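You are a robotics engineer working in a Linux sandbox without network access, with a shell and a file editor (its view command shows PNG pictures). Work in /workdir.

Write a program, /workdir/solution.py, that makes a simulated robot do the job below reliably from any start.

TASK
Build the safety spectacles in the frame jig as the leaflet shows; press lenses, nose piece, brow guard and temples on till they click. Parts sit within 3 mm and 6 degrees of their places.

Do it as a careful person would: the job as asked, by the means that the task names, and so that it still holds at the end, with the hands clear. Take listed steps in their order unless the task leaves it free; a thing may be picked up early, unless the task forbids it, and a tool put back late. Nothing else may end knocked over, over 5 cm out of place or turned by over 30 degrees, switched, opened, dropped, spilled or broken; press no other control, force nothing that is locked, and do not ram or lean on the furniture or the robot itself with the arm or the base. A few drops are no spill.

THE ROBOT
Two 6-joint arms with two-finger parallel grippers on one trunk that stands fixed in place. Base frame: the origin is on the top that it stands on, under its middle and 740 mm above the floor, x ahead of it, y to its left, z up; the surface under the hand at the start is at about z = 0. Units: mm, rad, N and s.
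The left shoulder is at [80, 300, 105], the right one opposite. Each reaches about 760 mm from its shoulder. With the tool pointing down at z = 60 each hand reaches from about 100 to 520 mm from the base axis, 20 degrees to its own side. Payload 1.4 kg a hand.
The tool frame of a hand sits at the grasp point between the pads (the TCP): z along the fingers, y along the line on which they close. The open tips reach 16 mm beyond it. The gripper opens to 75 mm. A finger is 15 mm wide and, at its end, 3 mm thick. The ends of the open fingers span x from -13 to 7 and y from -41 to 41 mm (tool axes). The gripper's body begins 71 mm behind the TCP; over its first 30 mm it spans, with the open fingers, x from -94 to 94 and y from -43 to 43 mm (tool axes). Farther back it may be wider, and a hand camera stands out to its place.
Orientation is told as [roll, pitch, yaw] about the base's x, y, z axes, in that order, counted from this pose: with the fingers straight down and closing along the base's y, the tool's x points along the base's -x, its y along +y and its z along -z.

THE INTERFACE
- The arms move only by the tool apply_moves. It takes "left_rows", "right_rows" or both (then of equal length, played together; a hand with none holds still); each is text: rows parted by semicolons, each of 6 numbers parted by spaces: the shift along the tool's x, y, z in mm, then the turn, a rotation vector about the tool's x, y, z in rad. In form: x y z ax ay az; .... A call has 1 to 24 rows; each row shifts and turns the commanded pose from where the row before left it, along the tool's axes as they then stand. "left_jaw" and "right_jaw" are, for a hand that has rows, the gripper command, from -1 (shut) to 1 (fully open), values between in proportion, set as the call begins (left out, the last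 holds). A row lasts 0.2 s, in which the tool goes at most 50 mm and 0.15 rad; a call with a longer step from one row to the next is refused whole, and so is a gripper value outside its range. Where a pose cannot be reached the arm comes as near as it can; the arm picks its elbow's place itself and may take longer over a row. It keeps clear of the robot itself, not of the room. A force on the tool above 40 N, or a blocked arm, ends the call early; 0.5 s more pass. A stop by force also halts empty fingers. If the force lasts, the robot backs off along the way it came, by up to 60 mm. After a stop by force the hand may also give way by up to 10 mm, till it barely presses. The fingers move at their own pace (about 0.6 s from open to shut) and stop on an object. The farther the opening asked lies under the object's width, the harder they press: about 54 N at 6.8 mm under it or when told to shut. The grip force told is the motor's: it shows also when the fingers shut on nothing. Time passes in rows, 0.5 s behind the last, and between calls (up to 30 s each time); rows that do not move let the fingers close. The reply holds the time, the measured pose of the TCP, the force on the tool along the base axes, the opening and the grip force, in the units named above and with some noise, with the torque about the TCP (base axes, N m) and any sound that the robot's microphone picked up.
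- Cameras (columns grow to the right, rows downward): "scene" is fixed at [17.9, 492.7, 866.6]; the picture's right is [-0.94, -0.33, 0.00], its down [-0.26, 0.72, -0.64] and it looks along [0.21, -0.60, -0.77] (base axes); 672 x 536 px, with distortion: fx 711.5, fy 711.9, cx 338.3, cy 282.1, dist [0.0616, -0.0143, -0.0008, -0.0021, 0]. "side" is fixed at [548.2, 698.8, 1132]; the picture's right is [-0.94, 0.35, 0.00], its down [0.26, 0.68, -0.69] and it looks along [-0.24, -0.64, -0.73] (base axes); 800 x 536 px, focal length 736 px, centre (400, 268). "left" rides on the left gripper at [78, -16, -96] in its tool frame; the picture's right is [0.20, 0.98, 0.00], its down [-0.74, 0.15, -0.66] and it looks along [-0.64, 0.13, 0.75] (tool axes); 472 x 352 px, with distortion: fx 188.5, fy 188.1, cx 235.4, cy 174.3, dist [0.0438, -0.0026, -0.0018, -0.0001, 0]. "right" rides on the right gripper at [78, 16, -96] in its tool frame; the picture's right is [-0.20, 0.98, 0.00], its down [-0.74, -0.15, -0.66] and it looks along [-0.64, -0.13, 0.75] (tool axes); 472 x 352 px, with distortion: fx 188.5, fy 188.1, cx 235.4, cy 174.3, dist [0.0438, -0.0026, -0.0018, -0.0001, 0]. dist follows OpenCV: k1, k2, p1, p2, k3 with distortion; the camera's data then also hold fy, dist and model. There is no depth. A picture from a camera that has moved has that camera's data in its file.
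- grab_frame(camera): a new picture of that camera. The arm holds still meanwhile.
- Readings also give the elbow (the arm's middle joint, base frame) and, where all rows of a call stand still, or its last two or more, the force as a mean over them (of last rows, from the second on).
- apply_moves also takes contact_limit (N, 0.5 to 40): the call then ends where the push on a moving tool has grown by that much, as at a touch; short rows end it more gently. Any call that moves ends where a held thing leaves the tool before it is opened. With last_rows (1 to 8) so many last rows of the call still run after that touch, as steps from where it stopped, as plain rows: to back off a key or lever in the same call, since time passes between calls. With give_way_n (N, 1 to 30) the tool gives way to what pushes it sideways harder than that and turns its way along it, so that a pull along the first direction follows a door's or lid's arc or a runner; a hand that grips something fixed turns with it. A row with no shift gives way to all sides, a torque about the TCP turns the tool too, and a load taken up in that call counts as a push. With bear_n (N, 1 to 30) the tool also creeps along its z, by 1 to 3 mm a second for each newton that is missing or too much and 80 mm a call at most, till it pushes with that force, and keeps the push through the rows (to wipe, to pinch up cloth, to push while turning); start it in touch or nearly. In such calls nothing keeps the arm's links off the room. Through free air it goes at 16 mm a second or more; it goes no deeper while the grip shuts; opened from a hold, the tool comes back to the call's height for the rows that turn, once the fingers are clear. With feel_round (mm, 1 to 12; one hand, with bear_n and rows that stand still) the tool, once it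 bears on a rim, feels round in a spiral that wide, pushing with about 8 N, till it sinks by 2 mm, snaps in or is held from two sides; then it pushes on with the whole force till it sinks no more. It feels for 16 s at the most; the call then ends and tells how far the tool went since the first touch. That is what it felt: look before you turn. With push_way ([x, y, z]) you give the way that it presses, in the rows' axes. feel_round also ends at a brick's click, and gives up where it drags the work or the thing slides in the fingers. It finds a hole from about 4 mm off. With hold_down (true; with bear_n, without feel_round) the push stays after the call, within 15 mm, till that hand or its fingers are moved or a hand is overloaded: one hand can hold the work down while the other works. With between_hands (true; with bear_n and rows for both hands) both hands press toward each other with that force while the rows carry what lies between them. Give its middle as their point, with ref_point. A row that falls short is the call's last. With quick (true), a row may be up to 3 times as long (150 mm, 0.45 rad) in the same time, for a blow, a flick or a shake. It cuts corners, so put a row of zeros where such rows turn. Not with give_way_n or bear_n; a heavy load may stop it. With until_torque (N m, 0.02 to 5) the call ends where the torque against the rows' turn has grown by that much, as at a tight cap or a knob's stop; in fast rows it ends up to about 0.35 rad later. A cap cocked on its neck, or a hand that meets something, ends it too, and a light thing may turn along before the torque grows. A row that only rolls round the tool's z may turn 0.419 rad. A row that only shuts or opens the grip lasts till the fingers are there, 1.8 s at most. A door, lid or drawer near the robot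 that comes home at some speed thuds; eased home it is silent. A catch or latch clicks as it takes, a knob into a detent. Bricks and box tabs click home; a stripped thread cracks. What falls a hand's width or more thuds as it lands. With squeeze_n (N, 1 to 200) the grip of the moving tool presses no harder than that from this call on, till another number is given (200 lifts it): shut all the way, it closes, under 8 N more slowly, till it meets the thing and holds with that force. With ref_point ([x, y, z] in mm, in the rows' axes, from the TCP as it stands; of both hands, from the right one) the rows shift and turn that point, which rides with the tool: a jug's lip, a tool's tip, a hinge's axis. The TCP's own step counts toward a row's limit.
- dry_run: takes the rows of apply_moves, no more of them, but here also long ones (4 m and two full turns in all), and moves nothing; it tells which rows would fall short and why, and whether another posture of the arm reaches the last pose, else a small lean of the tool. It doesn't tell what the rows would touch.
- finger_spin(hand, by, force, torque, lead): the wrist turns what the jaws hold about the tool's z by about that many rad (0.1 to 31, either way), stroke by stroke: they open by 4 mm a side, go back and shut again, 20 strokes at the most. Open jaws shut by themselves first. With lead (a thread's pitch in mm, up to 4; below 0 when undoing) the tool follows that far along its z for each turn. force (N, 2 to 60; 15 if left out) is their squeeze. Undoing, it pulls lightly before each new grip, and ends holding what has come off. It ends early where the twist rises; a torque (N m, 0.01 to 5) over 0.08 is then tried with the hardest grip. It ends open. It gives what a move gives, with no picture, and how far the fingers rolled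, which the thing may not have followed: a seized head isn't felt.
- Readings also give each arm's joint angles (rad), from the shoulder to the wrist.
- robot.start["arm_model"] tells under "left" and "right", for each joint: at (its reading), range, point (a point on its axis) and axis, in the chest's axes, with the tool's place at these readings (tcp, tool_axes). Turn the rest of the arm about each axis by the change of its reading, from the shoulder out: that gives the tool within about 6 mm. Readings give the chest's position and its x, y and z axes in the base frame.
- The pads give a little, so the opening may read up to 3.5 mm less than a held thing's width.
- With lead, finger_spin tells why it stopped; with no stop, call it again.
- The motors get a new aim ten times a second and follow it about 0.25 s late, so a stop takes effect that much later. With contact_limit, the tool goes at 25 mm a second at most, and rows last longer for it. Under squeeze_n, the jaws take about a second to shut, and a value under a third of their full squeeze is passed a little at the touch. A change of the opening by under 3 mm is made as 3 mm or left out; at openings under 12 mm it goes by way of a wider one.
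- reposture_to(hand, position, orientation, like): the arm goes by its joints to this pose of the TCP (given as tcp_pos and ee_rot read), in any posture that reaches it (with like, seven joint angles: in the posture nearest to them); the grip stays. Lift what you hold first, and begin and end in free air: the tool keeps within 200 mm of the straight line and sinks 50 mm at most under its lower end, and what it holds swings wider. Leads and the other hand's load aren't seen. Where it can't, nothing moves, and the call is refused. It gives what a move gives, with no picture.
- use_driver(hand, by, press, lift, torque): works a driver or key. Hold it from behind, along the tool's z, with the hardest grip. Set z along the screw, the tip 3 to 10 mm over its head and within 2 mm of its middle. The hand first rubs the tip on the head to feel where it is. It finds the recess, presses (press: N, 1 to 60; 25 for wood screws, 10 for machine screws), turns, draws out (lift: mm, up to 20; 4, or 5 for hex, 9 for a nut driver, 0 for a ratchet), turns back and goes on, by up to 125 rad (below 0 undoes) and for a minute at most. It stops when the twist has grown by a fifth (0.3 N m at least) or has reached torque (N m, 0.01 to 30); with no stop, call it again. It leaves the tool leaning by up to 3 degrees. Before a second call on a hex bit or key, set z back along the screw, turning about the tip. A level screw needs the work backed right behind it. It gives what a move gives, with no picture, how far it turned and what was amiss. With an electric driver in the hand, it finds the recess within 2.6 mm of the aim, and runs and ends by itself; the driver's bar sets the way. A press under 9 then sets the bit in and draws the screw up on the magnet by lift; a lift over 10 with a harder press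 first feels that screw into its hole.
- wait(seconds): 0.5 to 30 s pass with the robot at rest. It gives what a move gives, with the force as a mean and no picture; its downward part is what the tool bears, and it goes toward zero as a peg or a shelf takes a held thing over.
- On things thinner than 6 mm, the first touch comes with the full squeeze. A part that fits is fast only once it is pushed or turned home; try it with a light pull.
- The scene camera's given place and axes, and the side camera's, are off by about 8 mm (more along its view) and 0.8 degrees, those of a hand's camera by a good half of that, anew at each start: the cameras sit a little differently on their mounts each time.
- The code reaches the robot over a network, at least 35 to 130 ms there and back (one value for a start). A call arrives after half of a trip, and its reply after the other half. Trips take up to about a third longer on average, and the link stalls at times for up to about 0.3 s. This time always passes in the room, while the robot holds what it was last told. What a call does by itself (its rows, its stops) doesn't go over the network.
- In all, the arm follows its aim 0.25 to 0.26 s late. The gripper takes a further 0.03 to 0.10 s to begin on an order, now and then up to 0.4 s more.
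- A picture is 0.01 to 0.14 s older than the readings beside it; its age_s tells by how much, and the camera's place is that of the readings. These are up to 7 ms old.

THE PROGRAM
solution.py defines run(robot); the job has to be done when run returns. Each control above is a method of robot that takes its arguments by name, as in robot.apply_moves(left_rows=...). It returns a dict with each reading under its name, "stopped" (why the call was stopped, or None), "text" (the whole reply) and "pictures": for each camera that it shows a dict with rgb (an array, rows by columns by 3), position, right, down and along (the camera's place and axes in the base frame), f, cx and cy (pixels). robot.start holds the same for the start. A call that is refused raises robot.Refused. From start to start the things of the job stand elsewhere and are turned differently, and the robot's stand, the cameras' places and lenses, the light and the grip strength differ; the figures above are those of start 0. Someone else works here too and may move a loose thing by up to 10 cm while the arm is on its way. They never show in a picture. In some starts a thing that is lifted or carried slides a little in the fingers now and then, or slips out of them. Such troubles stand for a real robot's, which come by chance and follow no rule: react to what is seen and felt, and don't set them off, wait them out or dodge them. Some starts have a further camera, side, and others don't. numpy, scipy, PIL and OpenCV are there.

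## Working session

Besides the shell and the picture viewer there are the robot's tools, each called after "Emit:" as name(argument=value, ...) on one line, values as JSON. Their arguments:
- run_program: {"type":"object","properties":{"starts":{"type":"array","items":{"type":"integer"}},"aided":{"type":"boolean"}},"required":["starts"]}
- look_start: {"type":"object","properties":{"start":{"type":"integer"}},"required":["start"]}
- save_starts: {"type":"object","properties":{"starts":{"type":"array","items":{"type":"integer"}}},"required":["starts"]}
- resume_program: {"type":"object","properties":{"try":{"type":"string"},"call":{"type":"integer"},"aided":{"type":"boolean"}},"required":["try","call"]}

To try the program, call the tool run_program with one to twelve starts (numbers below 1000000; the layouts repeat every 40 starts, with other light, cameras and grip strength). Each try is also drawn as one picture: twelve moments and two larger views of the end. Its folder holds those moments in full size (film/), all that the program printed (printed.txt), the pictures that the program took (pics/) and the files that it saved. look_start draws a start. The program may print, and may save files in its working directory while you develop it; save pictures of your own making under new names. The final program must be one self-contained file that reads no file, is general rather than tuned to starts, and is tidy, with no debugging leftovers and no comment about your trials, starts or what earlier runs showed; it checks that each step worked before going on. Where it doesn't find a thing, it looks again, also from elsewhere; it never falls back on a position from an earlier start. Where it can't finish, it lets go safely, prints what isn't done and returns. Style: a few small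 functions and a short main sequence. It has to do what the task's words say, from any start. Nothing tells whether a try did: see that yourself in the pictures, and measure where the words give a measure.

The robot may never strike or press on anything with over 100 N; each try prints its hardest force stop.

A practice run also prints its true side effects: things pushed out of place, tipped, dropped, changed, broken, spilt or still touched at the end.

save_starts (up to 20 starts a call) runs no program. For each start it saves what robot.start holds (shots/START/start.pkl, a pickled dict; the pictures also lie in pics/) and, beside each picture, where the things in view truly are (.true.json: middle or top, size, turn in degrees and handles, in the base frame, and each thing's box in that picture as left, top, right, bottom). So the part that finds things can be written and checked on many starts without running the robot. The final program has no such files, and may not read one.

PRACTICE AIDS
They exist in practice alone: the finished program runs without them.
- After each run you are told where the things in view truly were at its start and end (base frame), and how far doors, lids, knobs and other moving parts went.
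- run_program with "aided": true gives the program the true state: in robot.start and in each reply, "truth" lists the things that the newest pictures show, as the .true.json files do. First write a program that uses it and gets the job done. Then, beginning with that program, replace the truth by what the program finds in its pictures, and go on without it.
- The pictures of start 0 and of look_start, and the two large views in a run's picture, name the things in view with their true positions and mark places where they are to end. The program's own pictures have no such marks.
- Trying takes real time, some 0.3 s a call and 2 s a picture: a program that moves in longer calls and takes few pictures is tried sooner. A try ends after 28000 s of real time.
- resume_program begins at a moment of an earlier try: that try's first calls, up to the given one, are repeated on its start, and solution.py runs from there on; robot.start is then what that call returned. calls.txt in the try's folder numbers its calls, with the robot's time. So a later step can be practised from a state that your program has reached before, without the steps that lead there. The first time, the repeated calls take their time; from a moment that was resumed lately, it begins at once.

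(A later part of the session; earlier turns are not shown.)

```bash
cd /workdir; cat src/e_bench.py
```

```text
# ---------------------------------------------------------------- parts

# The tool's pose in the part's frame, the part's width there, and by how much the fingers come at it askew.
Grip = namedtuple("Grip", "tool width cost skew", defaults=[np.eye(4)])
ACROSS_X, ACROSS_Y, ACROSS_Z = turn(z=90) @ DOWN, DOWN, turn(x=90) @ DOWN
UPRIGHT, UPSIDE_DOWN = [np.eye(4)], [turn(y=180)]
ROUGH = 20  # the cost of a grip that only serves to move a part
ON_EDGE, ON_SIDE = [turn(x=90), turn(x=-90)], [turn(y=90), turn(y=-90)]


def block(*sides):
    return prism(oblong(*sides[:4]), *sides[4:])


def boxes(solids, place):
    """Each solid's bounding box, as the way into its frame and its half sizes."""
    corners = [np.vstack(solid[0]) for solid in solids]
    return [(inv(place @ shift(*(each.min(0) + each.max(0)) / 2)), np.ptp(each, axis=0) / 2) for each in corners]


def clearance(blocks, centres, radii=0):
    """How far each row of balls stays from the boxes."""
    room = np.full(centres.shape[:-2], np.inf)
    for inward, half in blocks:
        outside = np.abs(carry(inward, centres)) - half
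        distance = norm(np.maximum(outside, 0), axis=-1) + np.minimum(outside.max(-1), 0)
        room = np.minimum(room, (distance - radii).min(-1))
    return room


class Part:
    """A part and its seat in the frame.

    Its feet meet the peg or rim at entry mm over the seat, and it is on once they have sunk from there by sink.
    A low part is then pressed on its crown. spots tell where it may be pinched, turns how it may lie, and stand is
    the board that it waits on.
    """

    def __init__(self, name, shape, seat, entry, sink, spots, turns, feet=((0, 0, 0),), crown=None, stand=(),
                 squeeze=200, clicks=True):
        self.name, self.shape, self.seat, self.entry, self.sink = name, shape, shift(*seat), entry, sink
        self.feet, self.crown, self.stand, self.squeeze, self.clicks = feet, crown, stand, squeeze, clicks
        self.rests = [shift(z=-carry(each, shape.points)[:, 2].min()) @ each for each in turns]
        self.place, self.lost_at, self.fitted, self.handled = None, None, False, False
        self.grips = []
        for (point, facing, width, cost), angle, roll in product(spots, range(0, 360, 10), (0, 180)):
            tool = shift(*point) @ facing @ turn(y=angle) @ turn(z=roll) @ inv(TIPS)
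            x, y, z = carry(inv(tool), shape.points).T
            between = (z < 17) & (x < 8) & (x > 0.86 * (z - 16) - 5.5)
            if (np.abs(y[between]) < width / 2 + 0.8).all() and (z > -52).all():
                self.grips.append(Grip(tool, width, cost))

    def middle(self):
        return carry(self.place, self.shape.middle)

    def stands(self):
        """Whether it is still on its board."""
        return bool(self.stand) and not self.handled

    def ways_to_lie(self):
        on_stand = [shift(z=-self.stand[0][0][0][0, 2])] if self.stand else []
        return on_stand if self.stands() else on_stand + self.rests

    def settled(self, place):
        """The nearest pose in which it lies in one of its ways, at its own level if that is plainly another."""
        rests = [flat(place @ inv(rest)) @ rest for rest in self.ways_to_lie()]
        rest = min(rests, key=lambda rest: sum(apart(rest, place)))
        off = carry(place, self.shape.middle) - carry(rest, self.shape.middle)
        return shift(*off * [1, 1, abs(off[2]) > 5 and not self.stands()]) @ rest


def lens(name, shape, side):
    spots = [((x * side, 0, z), ACROSS_Y, 35.8, x / 20 + z / 4) for x in (5, 8) for z in (2.3, 3)]
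    spots += [((x, 0, 3), ACROSS_Z, 6, ROUGH) for x in (-14, 14)]
    feet = [(x * side, -17.8, 0) for x in (-9, 14)]
    stand = [block(-46, 46, -42, 150, -20, -12), block(-11, 11, -11, 11, -12, -1)]
    return Part(name, shape, (35 * side, -2.85, 24.2), 2.4, 0, spots, UPRIGHT + UPSIDE_DOWN, feet, 5.6, stand)


def nose_piece():
    spots = [((0, y, z), ACROSS_X, 12, abs(z - 5) / 3 + y / 2) for y in (0, 2, 4) for z in (5, 7)]
    spots += [((x, y, 6), ACROSS_Z, 12, ROUGH) for x, y in ((0, -2), (0, 2), (8, -15), (-8, -15))]
    for yaw, y in product(range(15, 180, 15), (-6, -1, 4)):
        points = carry(turn(z=-yaw), NOSE.points)
        span = points[np.abs(points[:, 1] - y) < 6, 0]
        middle = carry(turn(z=yaw), ((span.min() + span.max()) / 2, y, 5))
        spots.append((middle, turn(z=yaw) @ ACROSS_X, np.ptp(span), ROUGH + np.ptp(span) / 10))
    turns = UPRIGHT + [turn(y=90) @ turn(z=-12), turn(y=-90) @ turn(z=12), turn(x=-90)]
    return Part("nose piece", NOSE, (0, 6.8, 26.85), 6.15, 2, spots, turns, crown=12, squeeze=16)


def brow_guard():
    spots = [((x, 0, 6), ACROSS_Y, 8, abs(abs(x) - 22) / 10) for x in (-42, -27, -22, 22, 27, 42)]
    spots += [((x, y, 6.4), ACROSS_Z, 12.8, 1) for x in (-8, 0, 8) for y in (-1.5, 1.5)]
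    turns = UPRIGHT + UPSIDE_DOWN + ON_EDGE
    return Part("brow guard", GUARD, (0, 21, 26.85), 5.15, 1.5, spots, turns, [(-30, 0, 0), (30, 0, 0)], 12.3)


PEG = [block(-46, 46, -40, 40, -8, 0), block(-1.3, 1.3, -3, 3, 0, 12)]


def shield(name, shape, side):
    spots = [((5 * side, y, z), ACROSS_X, 1.6, cost)
             for y, z, cost in ((-2, 26, 0), (-8, 18, 1), (-20, 10, 2), (-27, 7, ROUGH), (0, 36, ROUGH))]
    spots += [((5 * side, -13.6, 5), ACROSS_Y, 41.1, 6), ((4.5 * side, 2, 21), ACROSS_Z, 42, ROUGH),
              ((side, 0, 2.8), ACROSS_Z, 5.6, ROUGH), ((side, 0, 2.8), ACROSS_Y, 11.7, ROUGH)]
    on_collar = turn(y=-90 * side) @ twist(np.eye(4), np.array([0, 0, 0, 0, -0.183, -0.204]) * side)
    return Part(name, shape, (69 * side, 15, 37.5), 20.5, 5, spots, UPRIGHT + [turn(y=90 * side), on_collar],
                stand=PEG, clicks=False)


def temple(name, side):
    spots = [((0, 0, z), facing, width, cost + abs(z - 45) / 20) for z in (30, 45, 60)
             for facing, width, cost in ((ACROSS_X, 4.2, 0), (ACROSS_Y, 12.3 - z / 12.4, 3))]
    spots += [((0, 0, z), ACROSS_Y, width, ROUGH) for z, width in ((7, 11.4), (85, 7.2))]
    spots += [((0, 0, z), ACROSS_X, width, ROUGH) for z, width in ((7, 6.2), (85, 5.6))]
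    return Part(name, TEMPLE, (69 * side, 15, 44.5), 13.5, 5, spots, ON_SIDE, stand=PEG)


def all_parts():
    """The parts in the leaflet's order."""
    return [lens("right lens", RIGHT_LENS, 1), lens("left lens", LEFT_LENS, -1), nose_piece(), brow_guard(),
            shield("right shield", RIGHT_SHIELD, 1), shield("left shield", LEFT_SHIELD, -1),
            temple("right temple", 1), temple("left temple", -1)]


# ---------------------------------------------------------------- the bench

# Fixed things around the frame, in its axes.
HINGE = [block(64.5, 73.7, 6.2, 25, 26, 37.5), block(67.7, 70.3, 12.1, 17.9, 37, 58), block(28, 32, 19, 23, 26, 32)]
JIG = [block(-88, 88, -39, 39, 0, 8), block(-78, 78, -29, 29, 8, 26.8), block(-1.6, 1.6, 4, 9.6, 26, 33)]
JIG_STOPS = [block(31, 45, -34, -25.3, 8, 26.8), block(-45, -31, -34, -25.3, 8, 26.8)]
ROOM = [block(-2000, 2000, -2000, 2000, -100, 0), block(-2000, 2000, 390, 500, 0, 900),
        block(330, 500, -2000, 2000, 0, 900),
        block(-900, -330, -150, 400, 0, 45), block(-900, -330, 185, 400, 0, 280)]
LEAFLET = boxes([block(-260, 260, -2, 330, -200, 0)], shift(y=186) @ turn(x=54))
UNSEEN = [block(105, 600, -200, 200, 0, 135), block(-600, -105, -200, 200, 0, 135)]
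UNKNOWN = [block(0, 900, -900, 900, -100, 135), block(520, 900, -900, 900, 0, 280), block(0, 900, -600, -415, 0, 900)]
BASES = [block(22, 98, 198, 402, 0, 12), block(22, 98, 262, 338, 0, 70)]
BASES += mirrored(BASES, 1)
MAST = [block(-30, 70, -50, 50, 0, 110), block(-10, 50, -30, 30, 0, 900)]


def between_bodies(body, other):
    """How far each pose of one arm's balls stays from the other arm's."""
    (centres, radii), ((fixed,), sizes) = body, other
    big = sizes > 10
    balls = norm(centres[:, :, None] - fixed[big], axis=3) - sizes[big]
    points = cKDTree(fixed[~big]).query(centres, distance_upper_bound=120)[0] - 3
    return (np.minimum(balls.min(2), points) - radii).min(1)


class Bench:
    """The two arms and what is known of the things around them."""

    def __init__(self, robot):
        self.robot, self.right, self.left = robot, Arm(robot, "right"), Arm(robot, "left")
        self.parts = all_parts()
        self.frame = None
        self.unseen = UNSEEN  # where tall things may stand that are not yet found
        self.stands = {}
        self.dice = np.random.default_rng(0)

    def other(self, arm):
        return self.left if arm is self.right else self.right

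    def twins(self, part):
        return [twin for twin in self.parts if twin is not part and twin.shape.paint is part.shape.paint]

    def note(self, part, place):
        part.place = place
        if part.stands() and place is not None:
            self.stands[part] = boxes(part.stand, place)

    def blocks(self, without=None):
        if self.frame is None:
            return boxes(MAST + UNKNOWN, np.eye(4))
        blocks = boxes(JIG + ROOM + HINGE + mirrored(HINGE) + self.unseen, self.frame) + boxes(MAST + BASES[::2], np.eye(4))
        blocks += [(inward @ inv(self.frame), half) for inward, half in LEAFLET] + sum(self.stands.values(), [])
        for part in self.parts:
            if part.place is not None and part is not without:
                blocks += boxes(part.shape.solids, part.place)
        return blocks

    def room(self, arm, angles, opening, without=None, other=None):
        """How far the arm stays from the things, from itself and from the other arm, for rows of joint angles."""
        centres, radii = arm.body(angles, opening, arm.load is not without)
        own = (norm(centres[:, 15:, None] - centres[:, None, :6], axis=3).min(2) - radii[15:]).min(1) - LINK_RADIUS
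        other = other or self.other(arm).body(self.other(arm).angles(), self.other(arm).opening())
        return np.min([clearance(self.blocks(without), centres[:, 3:], radii[3:]), own - 6,
                       between_bodies((centres, radii), other)], 0)

    def route(self, arm, goal, opening):
        """Joint angles at the corners of a clear way to the goal."""
        start, dice = arm.angles(), self.dice
        ends, tips = self.room(arm, [start, goal], opening) - 1, arm.chain([start, goal])[0][:, None, :3, 3]
        exits = [arm.ways_out(end) for end in (start, goal)]
        for trial in range(500):
            size = min(trial / 80, 1)
            first, last = (dice.choice(each) for each in exits)
            lift = dice.uniform([-0.2, -1, -0.7, -0.7, 0, 0], [0.2, 0, 0.7, 0.7, 0, 0]) * size
            lead = dice.uniform(0, 1, 6) ** 2 * size * (last - first)
            bends = np.clip([first + lift + lead * (trial % 2), last + lift - lead * (trial % 3 == 0)],
                            *(arm.limits.T + arm.bias + [[0.04], [-0.04]]))
            corners = [start, first, *bends[:2 * (trial > 8)], last, goal] if trial else [start, goal]
            way = np.vstack([arm.between(a, b, 12) for a, b in zip(corners, corners[1:])])
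            need = np.minimum((ends[:, None] + 0.15 * norm(arm.chain(way)[0][:, :3, 3] - tips, axis=2)).min(0), 16)
            if all((self.room(arm, way[k::4], opening) >= need[k::4]).all() for k in (2, 0, 1, 3) if k < len(way)):
                return corners
        raise NoWay(f"no clear way for the {arm.side} arm")

    def travel(self, arm, goal):
        corners, rows = self.route(arm, goal, arm.opening()), []
        for start, end in zip(corners, corners[1:]):
            past = end + arm.drag(end) * np.clip((end - start) / 0.02, -1, 1)
            rows += arm.between(start, past, 32) + [past] if (end != start).any() or not rows else []
        arm.play(rows)

    def open(self, arm, opening):
        """Opens the empty fingers, higher up if they would meet something here."""
        for _ in range(3):
            if min(self.room(arm, [arm.angles()], each)[0] for each in np.linspace(arm.opening(), opening, 9)) > 6:
                break
            arm.rise(15)
        arm.jaws(opening)

    def parking(self, arm):
        """Joint angles at which an arm is out of the other's way and out of the cameras' view."""
        options = np.array([(swing, 0.1, 1.2, 0.8, np.pi / 2, 0) for swing in (-0.5, -0.25, 0, 0.1)])
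        centres, radii = arm.body(options, 75, loaded=False)
        return options[np.argmax(np.minimum(clearance(self.blocks(), centres[:, 7:], radii[7:]), 30))]

    def park(self, arm):
        if np.abs(self.parking(arm) - arm.angles()).max() > 0.1:
            self.travel(arm, self.parking(arm))
```

```bash
cd /workdir; cat src/f_look.py
```

```text
# ---------------------------------------------------------------- looking

def hidden(bench, view, *without):
    """What the robot and the fitted parts cover in a view, but for some parts or an arm's fingers."""
    things = [(part.shape.solids, part.place) for part in bench.parts if part.fitted and part not in without]
    things += [(BASES + MAST * int(view.camera[2, 3] > 600), np.eye(4))]
    balls = []
    for arm in (bench.right, bench.left):
        things.append((finger_solids(arm.opening()) * (arm not in without) + palm_solids(arm.opening()), arm.tool()))
        things += [(arm.load.shape.solids, arm.tool() @ arm.held)] if arm.load and arm.load not in without else []
        (centres,), radii = arm.body(arm.angles(), 0)
        balls += zip(carry(inv(view.camera), centres[:21]), radii)
    mask = view.mask(things)
    for centre, radius in balls:
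        if centre[2] > 3 * radius:
            size = FINE * view.focal[0] * radius / centre[2]
            cv2.circle(mask, view.spots(centre[None])[0].astype(int), int(size), 1, -1)
    return mask


def viewpoints(bench, arm, point, distance, toward=(0, 0, -1), spread=0.35):
    """Clear joint angles from which the hand's camera sees a point over the fingers, in about the direction toward."""
    ray = np.array([-0.3, -0.06 * np.sign(arm.eye[1, 3]), 0.95])
    back = inv(pose(Rotation.align_vectors([ray], [(0, 0, 1)])[0].as_matrix(), arm.eye[:3, 3] + distance * ray))
    along = pose(Rotation.align_vectors([toward], [(0, 0.01, 1)])[0].as_matrix(), point)
    leans = sorted(bench.dice.normal(0, spread, (300, 2)), key=norm)
    angles, room = arm.solve([along @ twist(turn(z=bench.dice.uniform(0, 360)), np.r_[0, 0, 0, lean, 0]) @ back
                              for lean in leans])
    angles = angles[room > 0.08][:80]
    return angles[bench.room(arm, angles, arm.opening()) > 15] if len(angles) else angles


def look_at(bench, arm, point, distance, toward=(0, 0, -1), spread=0.35, unlike=()):
    """A view of a point from about so far, if possible from elsewhere than the views in unlike."""
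    for wider in (1, 1.15, 1.3, 1.6):
        options = viewpoints(bench, arm, point, distance * wider, toward, spread * wider ** 2)
        if len(options):
            costs = norm(options - arm.angles(), axis=1) + np.arange(len(options)) / 8
            for view in unlike:
                costs -= np.minimum(norm((arm.chain(options)[0] @ arm.eye - view.camera)[:, :3, 3], axis=1), 100) / 6
            bench.travel(arm, options[np.argmin(costs)])
            return arm.look()
    raise NoWay("no clear place to look from")


def find_eye(arm):
    """Learns where the camera truly sits from its picture of the open fingers."""
    view, opening = arm.look(), arm.opening()
    view.camera = arm.eye
    palm = view.mask([(palm_solids(opening), np.eye(4))])
    fit = fit_near(Shape(finger_solids(opening), GREY), view, palm, np.eye(4), doubt(6, 0.3), 5)
    print("eye", arm.side, fmt(fit.place), round(fit.quality, 2), fit.values[-1])  #D
    arm.eye = inv(fit.place) @ arm.eye if fit.quality > 0.7 else arm.eye
    return fit.quality > 0.7


def fixed_views(bench):
    """Views from the fixed cameras, set right by the frame once that is found."""
    for camera in sorted(set(bench.robot.start["pictures"]) - {"left", "right"}):
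        picture = bench.robot.grab_frame(camera=camera)["pictures"][camera]
        view = View(picture, camera_pose(picture))
        if bench.frame is not None:
            fit = fit_near(FRAME, view, hidden(bench, view), bench.frame, doubt(15, 0.8), 15)
            view.camera = bench.frame @ inv(fit.place) @ view.camera if fit.quality > 0.7 else view.camera
        yield view


def overviews(bench, near=None):
    """Views of the bench: of a point from the right hand, from the fixed cameras, then of one place after another."""
    views = []
    for _ in range(0 if near is None else 3):
        with suppress(NoWay):
            views.append(look_at(bench, bench.right, near, 210, unlike=views))
            yield views[-1]
    if bench.frame is not None:
        bench.park(bench.right)
    yield from fixed_views(bench)
    for reach, bearing in product((260, 400, 170), (25, -15, 55, 5, -45, 40)):
        point = np.r_[bench.right.pivots[0, :2], 0] + carry(turn(z=bearing), (reach, 0, 0))
        with suppress(NoWay):
            yield look_at(bench, bench.right, point, 250)


def spot_frame(bench, view):
    fits = spot(view, hidden(bench, view), FRAME, UPRIGHT, lambda point: 100 < point[0] < 480 and abs(point[1]) < 500)
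    return fits[0].place if fits and fits[0].quality > 0.6 and fits[0].misfit < 0.12 else None


def find_frame(bench):
    for view in overviews(bench):
        place = spot_frame(bench, view)
        if place is not None:
            bench.frame = flat(place)
            return
    raise Trouble("the frame is not to be seen")


def calibrate(bench, arm, count, distance):
    """Learns the errors of an arm's joint readings from views of the frame; the right arm also fixes its place."""
    seen, used, first = arm.seen, [arm.angles()] + [readings for readings, _ in arm.seen], flat(bench.frame)
    scales = np.r_[[0.04] * 6, 2, 2, 2, [20, 20, 0.05] if arm is bench.right else [0.1, 0.1, 0.001]]

    def adopt(values):
        arm.bias, bench.frame = values[:6], twist(first, np.r_[values[9:11], 0, 0, 0, values[11]])
        arm.move_base(shift(*(arm.home - arm.tool(arm.zero + arm.bias) - arm.base)[:3, 3] + values[6:9]))

    def misses(shares):
        adopt(shares * scales)
        cameras = arm.chain([readings + arm.bias for readings, _ in seen])[0] @ arm.eye
        steps = gap(cameras @ np.array([local for _, local in seen]) @ shift(z=25), bench.frame @ shift(z=25))
        return np.r_[(steps * [1, 1, 1, 150, 100, 150]).ravel(), shares]

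    for attempt in range(count + 8):
        options = viewpoints(bench, arm, carry(bench.frame, (0, 0, 25)), distance + 10 * attempt % 70, spread=0.45)
        if len(options):
            novelty = norm((options[:, None] - used) * [3, 2, 2, 2, 2, 1], axis=2).min(1)
            used.append(options[np.argmax(novelty) if seen else 0])
            bench.travel(arm, used[-1])
            view = arm.look()
            guess = bench.frame if len(seen) > 1 else spot_frame(bench, view)
            fit = fit_near(FRAME, view, hidden(bench, view), bench.frame if guess is None else guess, doubt(15, 5), 6)
            print("cal", fmt(fit.place, bench.frame), round(fit.quality, 2), fit.counts, fit.values[-1].round(2))  #D
            if fit.quality > 0.7 and fit.counts[0] > 150:
                seen.append((arm.angles() - arm.bias, inv(view.camera) @ fit.place))
                result = least_squares(misses, np.zeros(12), loss="soft_l1").x
                adopt(result * scales)
        if len(seen) >= count:
            print("bias", arm.side, arm.bias * 1e3, arm.base[:3, 3], fmt(bench.frame), np.std(misses(result)[:-12].reshape(-1, 6), 0))  #D
            return
    raise Trouble("the frame is not to be seen from the hand")


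def known_things(bench, part, view):
    """What in a view is known not to be a part that is looked for."""
    things = [(other.shape.solids, other.place) for other in bench.parts if other.place is not None and other is not part]
    alike = part.shape is TEMPLE or part.shape.paint is BLACK and not part.handled
    return hidden(bench, view, part) | view.mask(things + [(FRAME.solids, bench.frame)] * alike)


def on_bench(bench, point):
    x, y, _ = carry(inv(bench.frame), point)
    return -440 < x < 335 and -330 < y < 215


def spot_part(bench, part, view, kind):
    """Fits of a kind of part to what in a view may be the part."""
    return spot(view, known_things(bench, part, view), kind.shape, kind.ways_to_lie(), partial(on_bench, bench))


def sighting(bench, part, view, shunned):
    """Roughly where a view shows a part, away from shunned points, or None. Where it fell, a poor likeness will do."""
    for fit in spot_part(bench, part, view, part):
        middle = carry(fit.place, part.shape.middle)
        fallen = part.lost_at is not None and norm(middle - part.lost_at) < 170
        if ((fallen or fit.quality > 0.45 and fit.misfit < 0.13)
                and all(norm((middle - point)[:2]) > 25 for point in shunned)):
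            print("found", bench.robot.n, part.name, middle, round(fit.quality, 2), round(fit.misfit, 3))  #D
            return fit.place
    return None


def search(bench, parts, shunned=()):
    """Finds roughly where parts are."""
    for view in overviews(bench, parts[0].lost_at):
        for part in parts:
            taken = [twin.middle() for twin in bench.twins(part) if twin.place is not None and twin.stands()]
            if part.place is None:
                bench.note(part, sighting(bench, part, view, [*shunned, *taken]))
        if all(part.place is not None for part in parts):
            return
    raise Trouble("not to be seen: " + ", ".join(part.name for part in parts if part.place is None))


def refit(bench, view, part, place, doubts):
    fit = fit_near(part.shape, view, hidden(bench, view, part), place, doubts, 2.5)
    print("  refit", bench.robot.n, part.name, fit.values[:6] * DEG, round(fit.quality, 2), fit.counts, fit.values[-1].round(2))  #D
    snap(bench, [view], part, fit.place)  #D
    return fit


def same_patch(patch, view, cover, shape):
    """The patch in another view that shows the same thing, in a list that is empty if there is none."""
    eye = patch.view.camera[:3, 3]
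    line = eye + np.outer(np.linspace(0, 70, 30) - eye[2], patch.ray / patch.ray[2]) - view.camera[:3, 3]
    options = [(norm(np.cross(line, other.ray), axis=1).min() / shape.size + abs(np.log(other.span / patch.span)) / 10, other)
               for other in patches(view, cover, shape, lambda point: True)]
    return [other for miss, other in sorted(options, key=lambda option: option[0])[:1] if miss < 0.3]


def fit_loose(bench, part, fits):
    """The fit of a part to the patch of the first of some fits and to a view from elsewhere. It may lean on things."""
    shape, first = part.shape, fits[0].patch
    view = look_at(bench, bench.right, carry(fits[0].place, shape.middle), 150, spread=0.5, unlike=[first.view])
    cover = known_things(bench, part, view)

    def fitted(guess, doubts):
        middle, back = shift(*carry(guess, shape.middle)), shift(*-carry(guess, shape.middle)) @ guess
        sights = sights_of(shape, first.view, first.hidden, lambda values: twist(middle, values) @ back)
        sights += sights_of(shape, view, cover, lambda values: twist(twist(middle, values), values[6:]) @ back)
        return Fit(sights, np.r_[doubts, doubt(1, 0.5)], (6, 4, 3, 2, 2))

    pair = [first] + same_patch(first, view, cover, shape)
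    guesses = [lay(shape, rest, pair, bench.dice)[0][1] for rest in part.ways_to_lie()]
    leaning = [fitted(guess, doubt(8, 20)) for guess in guesses + [fit.place for fit in fits[:2]]]
    leaning = sorted(leaning, key=lambda fit: -fit.score * (carry(fit.place, shape.points)[:, 2].min() > -4))
    lying = [fitted(part.settled(fit.place), doubt([8, 8, 2], [1, 1, 15])) for fit in leaning[:2] + fits[:1]]
    fit = max(lying + leaning[:1], key=lambda fit: fit.score * (1.15 if fit in lying else 1))
    print("  loose", bench.robot.n, part.name, len(pair), carry(fit.place, part.shape.middle), fit.place[2, :3], fit.qualities, [round(f.score) for f in lying], [round(f.score) for f in leaning])  #D
    snap(bench, [first.view, view], part, fit.place)  #D
    return fit


def close_look(bench, part, kind, view):
    """The fit of a kind of part to a view of where the part should be, or None."""
    fits = [fit for fit in spot_part(bench, part, view, kind)
            if norm(carry(fit.place, kind.shape.middle) - part.middle()) < (35 if part.stands() else 130)]
    print("locate", bench.robot.n, kind.name, " ".join(f"{f.quality:.2f}/{f.misfit:.3f}/{f.counts[0]}" for f in fits))  #D
    if part.stands():
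        fit = max((refit(bench, view, kind, kind.settled(guess), doubt([5, 5, 1.5], [1, 1, 5]))
                   for guess in [fit.place for fit in fits[:1]] + [part.place]), key=lambda fit: fit.score)
    elif fits:
        fit = fit_loose(bench, kind, fits)
    else:
        return None
    return fit if fit.share > 0.55 else None


def locate(bench, part):
    """Finds from close by just how a part lies; where it is not, searches again."""
    shunned, views = [], []
    for _ in range(12):
        if part.place is None:
            search(bench, [part], shunned)
        side = part.place[:3, 0] * np.sign(part.place[1, 0]) * (part.stands() and part.entry > 8)
        try:
            views.append(look_at(bench, bench.right, part.middle(), 150, (0, 0, -1) - 0.7 * side, unlike=views))
        except NoWay:
            shunned, views, part.place = shunned + [part.middle()], [], None
            continue
        kinds = [part] + [twin for twin in bench.twins(part)
                          if twin.shape is not part.shape and not (twin.handled or part.handled)]
        fits = {kind: close_look(bench, part, kind, views[-1]) for kind in kinds}
        kind = max(kinds, key=lambda kind: fits[kind].score if fits[kind] else 0)
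        if kind is not part:
            part.place, views = kind.place, []
        if fits[kind]:
            bench.note(kind, fits[kind].place)
            if kind is part:
                return
        elif len(views) > 2 and part.stands():
            part.handled, views = True, []
        elif len(views) > 1 and not part.stands():
            shunned, views, part.place = shunned + [part.middle()], [], None
    raise Trouble(f"the {part.name} is not to be seen from close by")


FIRM, IN_HAND, SLID = doubt(0.6, 0.5), doubt([2, 0.7, 2], [0.7, 2, 0.7]), doubt([6, 0.7, 6], [0.7, 15, 0.7])


def slid(held, step):
    """The pose in the tool of a part that has slid about the fingertips."""
    return twist(TIPS, step) @ inv(TIPS) @ held


def sight_frame(bench, view):
    """Notes how the frame, with the parts that are fast on it, lies as the right hand has it before it."""
    guess, fast = flat(bench.frame), [part for part in bench.parts if part.fitted and part.crown]
    sights = [Sight(FRAME, view, hidden(bench, view) | view.mask([(JIG_STOPS, guess)]), partial(twist, guess))]

    def where(k, values):
        return twist(guess, values) @ shift(*values[6 + 2 * k:8 + 2 * k]) @ fast[k].seat

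    for k, part in enumerate(fast):
        cover = hidden(bench, view, *bench.parts[:max(bench.parts.index(part) + 1, 2)])
        sights.append(Sight(part.shape.faces[0][-1], view, cover, partial(where, k)))
    doubts = np.r_[doubt([3, 3, 1.5], [0.5, 0.5, 1]), [0.5] * 2 * len(fast)]
    fit = Fit(sights, doubts, (7, 5, 3, 2, 2))
    fit = fit if fit.share > 0.75 else max(fit, best_fit(sights, doubts, around(3)[1:]), key=lambda fit: fit.score)
    print("  frame", bench.robot.n, fmt(fit.place), round(fit.share, 2), fit.qualities, fit.counts, fit.values[6:6 + 2 * len(fast)])  #D
    if fit.share < 0.45:
        snap(bench, [view], None, bench.frame, "lost")  #D
        raise Trouble("the frame is not in its place")
    bench.frame = fit.place
    for part in bench.parts:
        part.place = bench.frame @ part.seat if part.fitted else part.place


def sight_load(bench, view, touching=False):
    """Notes how the part sits in the right hand. Its touch on the peg or rim tells the depth that a picture doesn't."""
    part, held, tool = bench.right.load, bench.right.held, bench.right.tool()
    sights = sights_of(part.shape, view, hidden(bench, view, part), lambda values: tool @ slid(held, values))

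    def felt(values):
        feet = carry(inv(bench.frame @ part.seat) @ sights[0].where(values), part.feet)
        return (feet[:, 2].min() - part.entry) / 0.3 * touching

    fit = Fit(sights, FIRM * ([2.5, 1, 2.5, 1, 1, 1] if touching else 1), (2, 2, 2), felt=felt)
    for doubts, tilts, gain in ((IN_HAND, [0], 1.2), (SLID, (-0.25, 0, 0.25), 1.8)):
        if fit.qualities[-1] < 0.7:
            starts = [(x, 0, z, 0, tilt, 0) for x, z, tilt in product((-4, 0, 4), (-2, 2), tilts)]
            moved = best_fit(sights, doubts, starts, felt=felt)
            print("   moved?", moved.values[:6] * DEG, moved.qualities, moved.counts, round(moved.score / (fit.score + 1), 2))  #D
            fit = moved if moved.score > gain * fit.score and moved.share > 0.55 else fit
    bench.right.held = slid(held, fit.values)
    print("  load", bench.robot.n, "touch" * bool(touching), fit.values[:6] * DEG, fit.qualities, fit.counts, fit.values[6:], "off", fmt(fit.place, bench.frame @ part.seat))  #D
    snap(bench, [view], part, fit.place, "touch" * bool(touching))  #D


def feel_eye(bench):
    """Learns how far the right fingertips are from their camera by touching the frame's brow with them."""
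    arm, brow = bench.right, shift(47, 20, FRAME_TOP) @ turn(z=90) @ DOWN
    arm.jaws(0)
    bench.travel(arm, arm.hover(bench.frame @ brow @ inv(TIPS), TIPS, 20))
    arm.nudge(arm.hover(bench.frame @ brow @ inv(TIPS), TIPS, 12))
    sight_frame(bench, arm.look())
    arm.line_up(TIPS, bench.frame @ brow, 1)
    found = arm.feel(TIPS, FRAME_TOP + 3, FRAME_TOP - 9)
    sight_frame(bench, arm.look())
    local = inv(bench.frame) @ arm.tool()
    arm.rise(40)
    bench.open(arm, 75)
    if not found:
        raise Trouble("the frame is not to be felt")
    ray = (TIPS - arm.eye)[:3, 3]
    arm.eye = shift(*ray * ((local @ lowest_tip(local))[2, 3] - FRAME_TOP) / (local[2, :3] @ ray)) @ arm.eye
    print("felt eye", fmt(local @ TIPS)[:3], local[2, :3])  #D


def sight_hands(bench, part, giver, mm, degrees):
    """Learns from both hands' cameras how a part sits in the giver's hand and how the hands stand to each other."""
    right, left, held = bench.right, bench.left, giver.held
    views, tools = {arm: arm.look() for arm in (right, left)}, {arm: arm.tool() for arm in (right, left)}
    tips = tools[left] @ TIPS

    def error(values):
        return twist(tips, values[6:]) @ inv(tips)

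    def seen(owner, looker, local):
        """Where the camera of one hand, taken to be where it is read, sees what rides with either hand."""
        def where(values):
            moves = {right: np.eye(4), left: error(values)}
            return inv(moves[looker]) @ moves[owner] @ tools[owner] @ local(values)
        return where

    sights = [sight for arm, view in views.items() for sight in
              sights_of(part.shape, view, hidden(bench, view, part), seen(giver, arm, partial(slid, held)))]
    sights += [Sight(Shape(finger_solids(arm.opening()), GREY, 2.5), views[other], hidden(bench, views[other], arm),
                     seen(arm, other, lambda values: np.eye(4))) for arm, other in ((right, left), (left, right))]
    fit = best_fit(sights, np.r_[IN_HAND, doubt(mm, degrees)], [np.r_[0, 0, 0, 0, 0, 0, step] for step in around(mm)])
    print("  hands", bench.robot.n, "slid", fit.values[:6] * DEG, "left", fit.values[6:12] * DEG, fit.qualities, fit.counts)  #D
    if fit.qualities[:-2].max() < 0.5 or fit.qualities[-2:].max() < 0.5:
        raise Trouble(f"the {part.name} is not as expected in the hand")
    giver.held = slid(held, fit.values)
    left.move_base(error(fit.values))
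    views[left].camera = error(fit.values) @ views[left].camera  #D
    snap(bench, views.values(), part, giver.tool() @ giver.held, "hands")  #D
```

```bash
cd /workdir; cat src/g_job.py
```

```text
# ---------------------------------------------------------------- taking parts

def usable(bench, arm, part, place, grips, lift, slack):
    """The cost of each grip in which the arm can hold the part at a place and lift it; inf where it can't."""
    costs = np.full(len(grips), np.inf)
    tools = place @ np.array([grip.tool @ grip.skew for grip in grips])
    steep = np.flatnonzero(tools[:, 2, 2] < -0.3)
    if len(steep):
        (low, room), (high, high_room) = arm.solve(tools[steep]), arm.solve(shift(z=lift) @ tools[steep])
        for k, start, end, spare in zip(steep, low, high, np.minimum(room, high_room)):
            clear = spare > 0.05 and bench.room(arm, np.linspace(start, end, 3), grips[k].width + slack, part).min()
            if clear > 0.5:
                costs[k] = grips[k].cost + np.arccos(min(-tools[k, 2, 2], 1)) * 5 + 0.1 / spare + 5 / clear
    return costs


def seat_costs(bench, part, grips):
    place = bench.frame @ part.seat @ shift(z=min(part.entry, 2))
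    costs = usable(bench, bench.right, part, place, grips, part.entry + 14, 4)
    return np.where([grip.cost < ROUGH for grip in grips], costs, np.inf)


def table_costs(bench, part, place, grips):
    return usable(bench, bench.right, part, place, grips, 25, 10)


def widest(bench, arm, angles, width, part):
    """The widest opening about a part that the things around leave room for."""
    return width + next((slack for slack in (40, 28, 18, 12) if bench.room(arm, [angles], width + slack, part)[0] > 3), 8)


def close_on(arm, part, place, grip):
    held = inv(arm.tool()) @ place
    arm.jaws(0, part.squeeze)
    print("  closed", arm.robot.n, arm.side, arm.opening(), "miss", fmt(inv(held), grip.tool))  #D
    if not 0.4 * grip.width < arm.opening() < grip.width + 3:
        arm.jaws(grip.width + 14)
        arm.glide(arm.tool() @ shift(z=-25))
        raise Trouble(f"the fingers missed the {part.name}")
    squared = slid(held, -gap(held @ grip.tool @ TIPS, TIPS) * [0, 1, 0, 1, 0, 1])
    arm.load, arm.grip, arm.held = part, Grip(grip.tool, arm.opening(), grip.cost), squared


def look_again(bench, part, depth):
    """Corrects a part's place from where the right hand is; its height is known within depth."""
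    fit = refit(bench, bench.right.look(), part, part.place, doubt([3, 3, depth], [0.7, 0.7, 2]))
    if fit.quality < 0.3 or apart(fit.place, part.place)[0] > 10:
        raise Trouble(f"the {part.name} is not where it was")
    part.place = fit.place


def feel_top(arm, part, tool):
    """Corrects the height of a thin part by touching its middle with the shut fingertips."""
    top, tip, opening = part.middle() + UP * part.crown / 2, lowest_tip(tool), arm.opening()
    arm.jaws(0)
    arm.glide(arm.tool(arm.hover(shift(*top - (tool @ tip)[:3, 3]) @ tool, tip, 8)))
    found = arm.feel(tip, top[2] + 1, top[2] - 8)
    rise = arm.level(tip) + FLEX - top[2]
    print("  top", arm.robot.n, found, round(rise, 2))  #D
    arm.land(tip, top[2] + rise + 10)
    arm.jaws(opening)
    if not found:
        raise Trouble(f"the {part.name} is not to be felt")
    part.place = shift(z=rise) @ part.place


def pick(bench, part, grip):
    """Takes a part up from where it lies. At a low one, the fingertips go down till they meet the table."""
    arm, thin, tool = bench.right, part.shape.high[2] < 8, grip.tool @ grip.skew
    bench.open(arm, widest(bench, arm, arm.reach(part.place @ tool), grip.width, part))
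    bench.travel(arm, arm.hover(part.place @ tool, TIPS, 25))
    look_again(bench, part, 1)
    if thin:
        feel_top(arm, part, part.place @ tool)
    arm.nudge(arm.hover(part.place @ tool, TIPS, 11))
    look_again(bench, part, 0.1 if thin else 1)
    tips = part.place @ tool @ TIPS
    arm.line_up(TIPS, tips, 0.7)
    if not thin and part.entry > 8 and tips[2, 3] < carry(part.place, part.shape.points)[:, 2].min() + 7:
        arm.feel(TIPS, tips[2, 3], tips[2, 3] - 1.5)
    else:
        arm.settle(TIPS, tips[2, 3])
    place, part.handled = part.place, True
    close_on(arm, part, place, grip)
    part.place = None
    arm.rise(25)


def let_go(bench, arm):
    part, arm.load = arm.load, None
    arm.jaws(widest(bench, arm, arm.angles(), arm.opening(), part))


def put_down(bench, part, place):
    arm = bench.right
    bench.travel(arm, arm.reach(shift(z=25) @ place @ inv(arm.held)))
    arm.glide(arm.tool(arm.hover(place @ inv(arm.held), arm.held, 8)))
    arm.feel(arm.held, place[2, 3], place[2, 3] - 10)
    part.place = part.settled(arm.tool() @ arm.held)
    let_go(bench, arm)
    arm.rise(25)


def spare_place(bench, part, grip, rest, wanted):
    """A pose on free table where the right hand can set the part down and a wanted grip gets at it, or None."""
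    base, dice, options = np.r_[bench.right.pivots[0, :2], 0], bench.dice, []
    blocks = [box for box in bench.blocks(part) if box[1][:2].min() < 1000]
    for _ in range(300):
        point = base + carry(turn(z=dice.uniform(-50, 75)), (dice.uniform(200, 400), 0, 0))
        place = shift(*point) @ turn(z=dice.uniform(0, 360)) @ rest
        if len(options) < 5 and clearance(blocks, carry(place, part.shape.points[::10])) > 30:
            cost = table_costs(bench, part, shift(z=1) @ place, [grip])[0]
            cost += 2 * table_costs(bench, part, place, wanted).min() if cost < np.inf else 0
            options += [(cost, place)] if cost < np.inf else []
    return min(options, key=lambda option: option[0])[1] if options else None


MEETING = np.array([270, -60, 150])


def between_hands(held, width, grips):
    """How far a hand that takes a part in each of the grips stays from the hand that holds it."""
    points, radii = hand_balls(width + 12)
    giving = points[None], radii
    tools = held @ np.array([grip.tool for grip in grips])
    room = np.zeros(len(grips))
    for each in {grip.width for grip in grips}:
        alike, (points, radii) = np.array([grip.width == each for grip in grips]), hand_balls(each + 24)
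        room[alike] = np.min([between_bodies((carry(tools[alike] @ shift(z=-back), points), radii), giving)
                              for back in (0, 20)], 0)
    return room


def meeting(bench, part, giver, held, width, grip):
    """The giver's joint angles at which the other hand can best take the part in a grip, or None."""
    taker, dice = bench.other(giver), bench.dice
    places = np.array([pose(axes, MEETING + dice.uniform([-30, -20, -20], [50, 80, 40]))
                       for axes in Rotation.random(4000, random_state=dice).as_matrix()])
    for arm, tool in ((giver, inv(held)), (taker, grip.tool)):
        places = places[(places @ tool)[:, :3, 2] @ np.r_[(MEETING - arm.pivots[0])[:2] / 500, -0.7] > 0.3]
    if len(places):
        (giving, a), (taking, b) = giver.solve(places @ inv(held)), taker.solve(places @ grip.tool)
        waiting, c = taker.solve(places @ grip.tool @ shift(z=-35))
        spare = np.min([a, b, c, giver.solve(places @ inv(held) @ shift(z=-35))[1]], 0)
        for k in [k for k in np.argsort(-spare) if spare[k] > 0.15][:30]:
            bare = giver.body(giving[k], width + 12, loaded=False)
            if (bench.room(taker, [taking[k], waiting[k]], grip.width + 24, part, bare).min() > 3
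                    and bench.room(giver, [giving[k]], width, part, taker.body(bench.parking(taker), 0, False))[0] > 10):
                return giving[k]
    return None


def next_grip(bench, part, giver, given, wanted, need):
    """A grip, so many mm clear of the given one, in which the other hand can take over on the way to a wanted grip."""
    grips = wanted if giver is bench.left else part.grips[::len(part.grips) // 600 + 1]
    rooms = between_hands(inv(given.tool), given.width, grips)
    costs = [grip.cost + 40 / room + bench.dice.uniform(0, 2) if room > need else np.inf
             for grip, room in zip(grips, rooms)]
    for grip in [grips[k] for k in np.argsort(costs) if costs[k] < np.inf][:4 if need > 3 and grips is wanted else 40]:
        if ((grips is wanted or next_grip(bench, part, bench.left, grip, wanted, 8))
                and meeting(bench, part, giver, inv(given.tool), given.width, grip) is not None):
            return grip
    return None


def hand_over(bench, part, giver, wanted):
    taker = bench.other(giver)
    grip = next_grip(bench, part, giver, giver.grip._replace(tool=inv(giver.held)), wanted, 3)
    angles = meeting(bench, part, giver, giver.held, giver.opening(), grip) if grip else None
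    if angles is None:
        raise Trouble(f"no way to pass the {part.name} from hand to hand")
    print("  pass", taker.side, (grip.tool @ TIPS)[:3, 3], "z", grip.tool[:3, 2], "x", grip.tool[:3, 0], between_hands(giver.held, giver.opening(), [grip]))  #D
    bench.travel(giver, angles)
    bench.open(taker, grip.width + 24)
    bench.travel(taker, taker.reach(giver.tool() @ giver.held @ grip.tool @ shift(z=-35)))
    for back, mm in ((14, 6), (0, 2), (0, 1.5)):
        sight_hands(bench, part, giver, mm, mm / 4)
        taker.glide(giver.tool() @ giver.held @ grip.tool @ shift(z=-back), 5)
    close_on(taker, part, giver.tool() @ giver.held, grip)
    let_go(bench, giver)
    giver.glide(giver.tool() @ shift(z=-35))
    bench.park(giver)


def table_turn(bench, part, grip, wanted):
    """Where a squat part could be set down from a grip to be taken anew, or None."""
    return spare_place(bench, part, grip, part.rests[0], wanted) if part.shape.high[2] < 15 else None


def askew(grips, place):
    """The steeper of some grips, with the hand turned a little one way or another: the fingers square the part."""
    skews = [TIPS @ turn(x=lean, z=spin) @ inv(TIPS) for lean, spin in product((-14, 0, 14), (-16, 0, 16)) if lean or spin]
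    return [grip._replace(skew=skew) for grip in grips if (place @ grip.tool)[2, 2] < -0.8 for skew in skews]


def first_grip(bench, part, at_seat, wanted):
    """The best grip on the part as it lies: one that suits its seat, else one that leads on to a wanted grip."""
    direct = table_costs(bench, part, part.place, part.grips) / 2 + at_seat
    print(part.name, "grips", np.isfinite(at_seat).sum(), "best", direct.min(), at_seat.min())  #D
    if direct.min() < np.inf:
        return part.grips[np.argmin(direct)]
    for grips in (part.grips, askew(part.grips, part.place)):
        costs = table_costs(bench, part, part.place, grips)
        print("  rough", np.isfinite(costs).sum(), costs.min())  #D
        for grip in [grips[k] for k in np.argsort(costs) if costs[k] < np.inf][:12]:
            if table_turn(bench, part, grip, wanted) is not None or next_grip(bench, part, bench.right, grip, wanted, 8):
                return grip
    raise Trouble(f"no way to grip the {part.name}")


def fetch(bench, part):
    """Gets the part into the right hand in a grip that suits its seat."""
    right, at_seat = bench.right, seat_costs(bench, part, part.grips)
    wanted = [grip._replace(cost=cost) for grip, cost in zip(part.grips, at_seat) if cost < at_seat.min() + 2]
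    for _ in range(10 * bool(wanted)):
        if bench.left.load:
            hand_over(bench, part, bench.left, wanted)
        elif not right.load:
            locate(bench, part)
            pick(bench, part, first_grip(bench, part, at_seat, wanted))
        elif seat_costs(bench, part, [right.grip])[0] < np.inf:
            return
        elif (place := table_turn(bench, part, right.grip._replace(tool=inv(right.held)), wanted)) is not None:
            put_down(bench, part, place)
        else:
            hand_over(bench, part, right, wanted)
    raise Trouble(f"no grip on the {part.name} that suits its seat")


# ---------------------------------------------------------------- fitting parts

def offset(bench, part):
    """How far the held part is beside its seat, and how high its feet are over it."""
    local = inv(bench.frame @ part.seat) @ bench.right.tool() @ bench.right.held
    return local[:2, 3], carry(local, part.feet)[:, 2]


def likeliest(misses):
    """Where the way into the seat most likely is, after landings that missed it."""
    spots = np.array(list(product(np.linspace(-2, 2, 21), repeat=2)))
    chance = np.exp(-(spots ** 2).sum(1))
    for miss in misses:
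        chance *= 1 - 0.8 * np.exp(-1.5 * ((spots - miss) ** 2).sum(1))
    return spots[np.argmax(chance)]


def land_at(bench, part, aim, inward):
    """Lowers the held part at a spot beside its seat. Tells whether something has held it up."""
    arm, clear = bench.right, UP + bench.frame[:3, :3] @ inward
    spot = part.seat @ shift(*aim, part.entry)
    height = 10 if part.shape is GUARD else 7
    arm.nudge(arm.hover(bench.frame @ spot @ shift(*inward) @ inv(arm.held), arm.held, height), clear=clear)
    for within in (0.6, 0.35):
        sight_work(bench)
        goal = bench.frame @ spot
        arm.line_up(arm.held, goal, within, clear)
    held_up = arm.feel(arm.held, goal[2, 3] - 1, goal[2, 3] - 7)
    state(bench, part, f"landed {aim}")  #D
    return held_up


def sight_work(bench, touching=False):
    view = bench.right.look()
    sight_frame(bench, view)
    sight_load(bench, view, touching)


def sunk(bench, part):
    return part.entry - offset(bench, part)[1].max()


def landings(bench, part):
    """Lowers the held part onto its peg or rim again and again, and yields whenever it has gone on.

    On short pegs it is first set down beside the hole, to learn how high their tops are.
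    """
    arm, misses = bench.right, []
    inward = np.array([-np.sign(part.seat[0, 3]), 0, 0]) * (part.shape is TEMPLE)
    above = part.seat @ shift(*8 * inward + UP * (part.entry + 18))
    bench.travel(arm, arm.reach(bench.frame @ above @ inv(arm.held)))
    sight_work(bench)
    for attempt in range(14):
        probing = attempt == 0 and part.crown and part.sink
        held_up = land_at(bench, part, (2.7, 0) if probing else likeliest(misses), inward)
        touching = held_up and -7 < sunk(bench, part) < (4 if probing or not part.sink else part.sink)
        sight_work(bench, touching)
        beside = offset(bench, part)[0]
        off = norm(beside)
        if off < 3.5 and sunk(bench, part) > part.sink if part.sink else off < 1.3 and sunk(bench, part) > -1.5:
            yield
        elif part.sink:
            misses.append(beside)
        if sunk(bench, part) > 5:
            arm.rise(sunk(bench, part) + 7, 4)
        else:
            arm.land(arm.held, (bench.frame @ part.seat)[2, 3] + part.entry + 8)
    raise Trouble(f"the {part.name} does not find its seat")


def press(bench, part, rider):
    """Presses harder and harder till the part clicks, and once more. Tells whether it has stayed in."""
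    arm, start = bench.right, bench.right.angles()
    for force in (7, 13, 18, 22, 26, 30, 34):
        clicked = arm.clicks > 0
        arm.push(start, rider, force)
        state(bench, part, force, rider)  #D
        if clicked or (arm.tool(start) @ rider - arm.tool() @ rider)[2, 3] > 16:
            break
    arm.push(start, rider, 2)
    return arm.clicks > 0


def press_crown(bench, part):
    """Presses a part that lies in its seat with the shut fingertips."""
    arm = bench.right
    tool, tip = arm.tool(), lowest_tip(arm.tool())
    crown = part.seat @ shift(y=1.5, z=part.crown + 2)
    arm.jaws(0)
    arm.glide(arm.tool(arm.hover(pose(tool[:3, :3], (bench.frame @ crown)[:3, 3]) @ inv(tip), tip, 10)))
    sight_frame(bench, arm.look())
    goal = pose(tool[:3, :3], (bench.frame @ crown)[:3, 3])
    arm.line_up(tip, goal, 0.6)
    clicked = arm.feel(tip, goal[2, 3] + 1, goal[2, 3] - 6) and press(bench, part, tip)
    arm.rise(20)
    return clicked


def slide_down(bench, part):
    """Takes a part down the hinge's tongue. Tells whether it is home."""
    arm = bench.right
    arm.glide(bench.frame @ part.seat @ shift(z=-1) @ inv(arm.held), 2.5)
    state(bench, part, "down")  #D
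    if part.clicks:
        return press(bench, part, arm.held)
    arm.feel(arm.held, arm.level(arm.held) - 2, (bench.frame @ part.seat)[2, 3] - 5)
    sight_work(bench)
    return abs(offset(bench, part)[1].max()) < 3


def withdraw(bench, part):
    """Lets go of a part in its seat and draws the fingers off, watching that the frame does not come along."""
    arm = bench.right
    let_go(bench, arm)
    part.place, part.fitted, start = bench.frame @ part.seat, True, arm.tool()
    for aside in (0, 8, 16):
        with suppress(Trouble):
            arm.glide(shift(z=4) @ start @ shift(z=-18), 6)
            view = arm.look()
            sight_frame(bench, view)
            return view
        arm.glide(start, 4)
        arm.glide(shift(*bench.frame[:3, 0] * np.sign((inv(bench.frame) @ start)[0, 3]) * 8) @ start, 4)
        start = arm.tool()
    raise Trouble("the frame is not in its place")


def fit(bench, part):
    """Puts the held part on its seat and presses it home."""
    for _ in landings(bench, part):
        if part.crown or slide_down(bench, part):
            break
    view = withdraw(bench, part)
    snap(bench, [view], part, part.place, "off")  #D
    if part.crown and not (press_crown(bench, part) or press_crown(bench, part)):
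        part.fitted, part.place = False, part.place @ shift(z=2)
        raise Trouble(f"the {part.name} does not click")
    print("FITTED", part.name, bench.robot.n)  #D


# ---------------------------------------------------------------- the job

def learn_hands(bench):
    """Lifts the hands clear and finds where their cameras sit."""
    for arm in (bench.right, bench.left):
        arm.glide(shift(z=50) @ arm.tool() @ turn(y=-12), 30)
        arm.resync()
        for _ in range(4):
            if find_eye(arm):
                break
            arm.glide(shift(x=-30, z=10) @ arm.tool() @ turn(y=-8, z=20), 30)
    bench.park(bench.left)


def learn_right_arm(bench):
    find_frame(bench)
    calibrate(bench, bench.right, 5, 175)
    feel_eye(bench)
    calibrate(bench, bench.right, 8, 175)


def survey(bench):
    """Finds all parts, the tall ones from close by."""
    search(bench, bench.parts[6:] + bench.parts[:6])
    bench.unseen = []
    for part in bench.parts[6:]:
        locate(bench, part)


def learn_left_arm(bench):
    bench.park(bench.right)
    calibrate(bench, bench.left, 5, 230)
    bench.park(bench.left)


def mount(bench, part):
    fetch(bench, part)
    fit(bench, part)


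def back_off(bench):
    """Takes the hands off whatever they were at."""
    for arm, other in ((bench.left, bench.right), (bench.right, bench.left)):
        with suppress(Trouble):
            if arm.tool()[2, 3] < 110:
                arm.rise(20)
            elif not arm.load and apart(arm.tool(), other.tool())[0] < 120:
                arm.jaws(45)
                arm.glide(arm.tool() @ shift(z=-35))
    with suppress(Trouble):
        if bench.frame is not None and not bench.left.load:
            bench.park(bench.left)


def insist(bench, step, *arguments):
    """Does a step, and after a trouble backs off and does it again."""
    for left in range(5, -1, -1):
        try:
            return step(bench, *arguments)
        except Trouble as trouble:
            print(f"Trouble: {trouble}.")
            print("TROUBLE", bench.robot.n)  #D
            back_off(bench)
            if not left:
                raise


def run(robot):
    bench = Bench(robot)
    for step in (learn_hands, learn_right_arm, survey, learn_left_arm):
        insist(bench, step)
    for part in bench.parts:
        checkpoint(bench, part)  #D
        bench.right.clicks = 0
        insist(bench, mount, part)
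    bench.park(bench.right)
```

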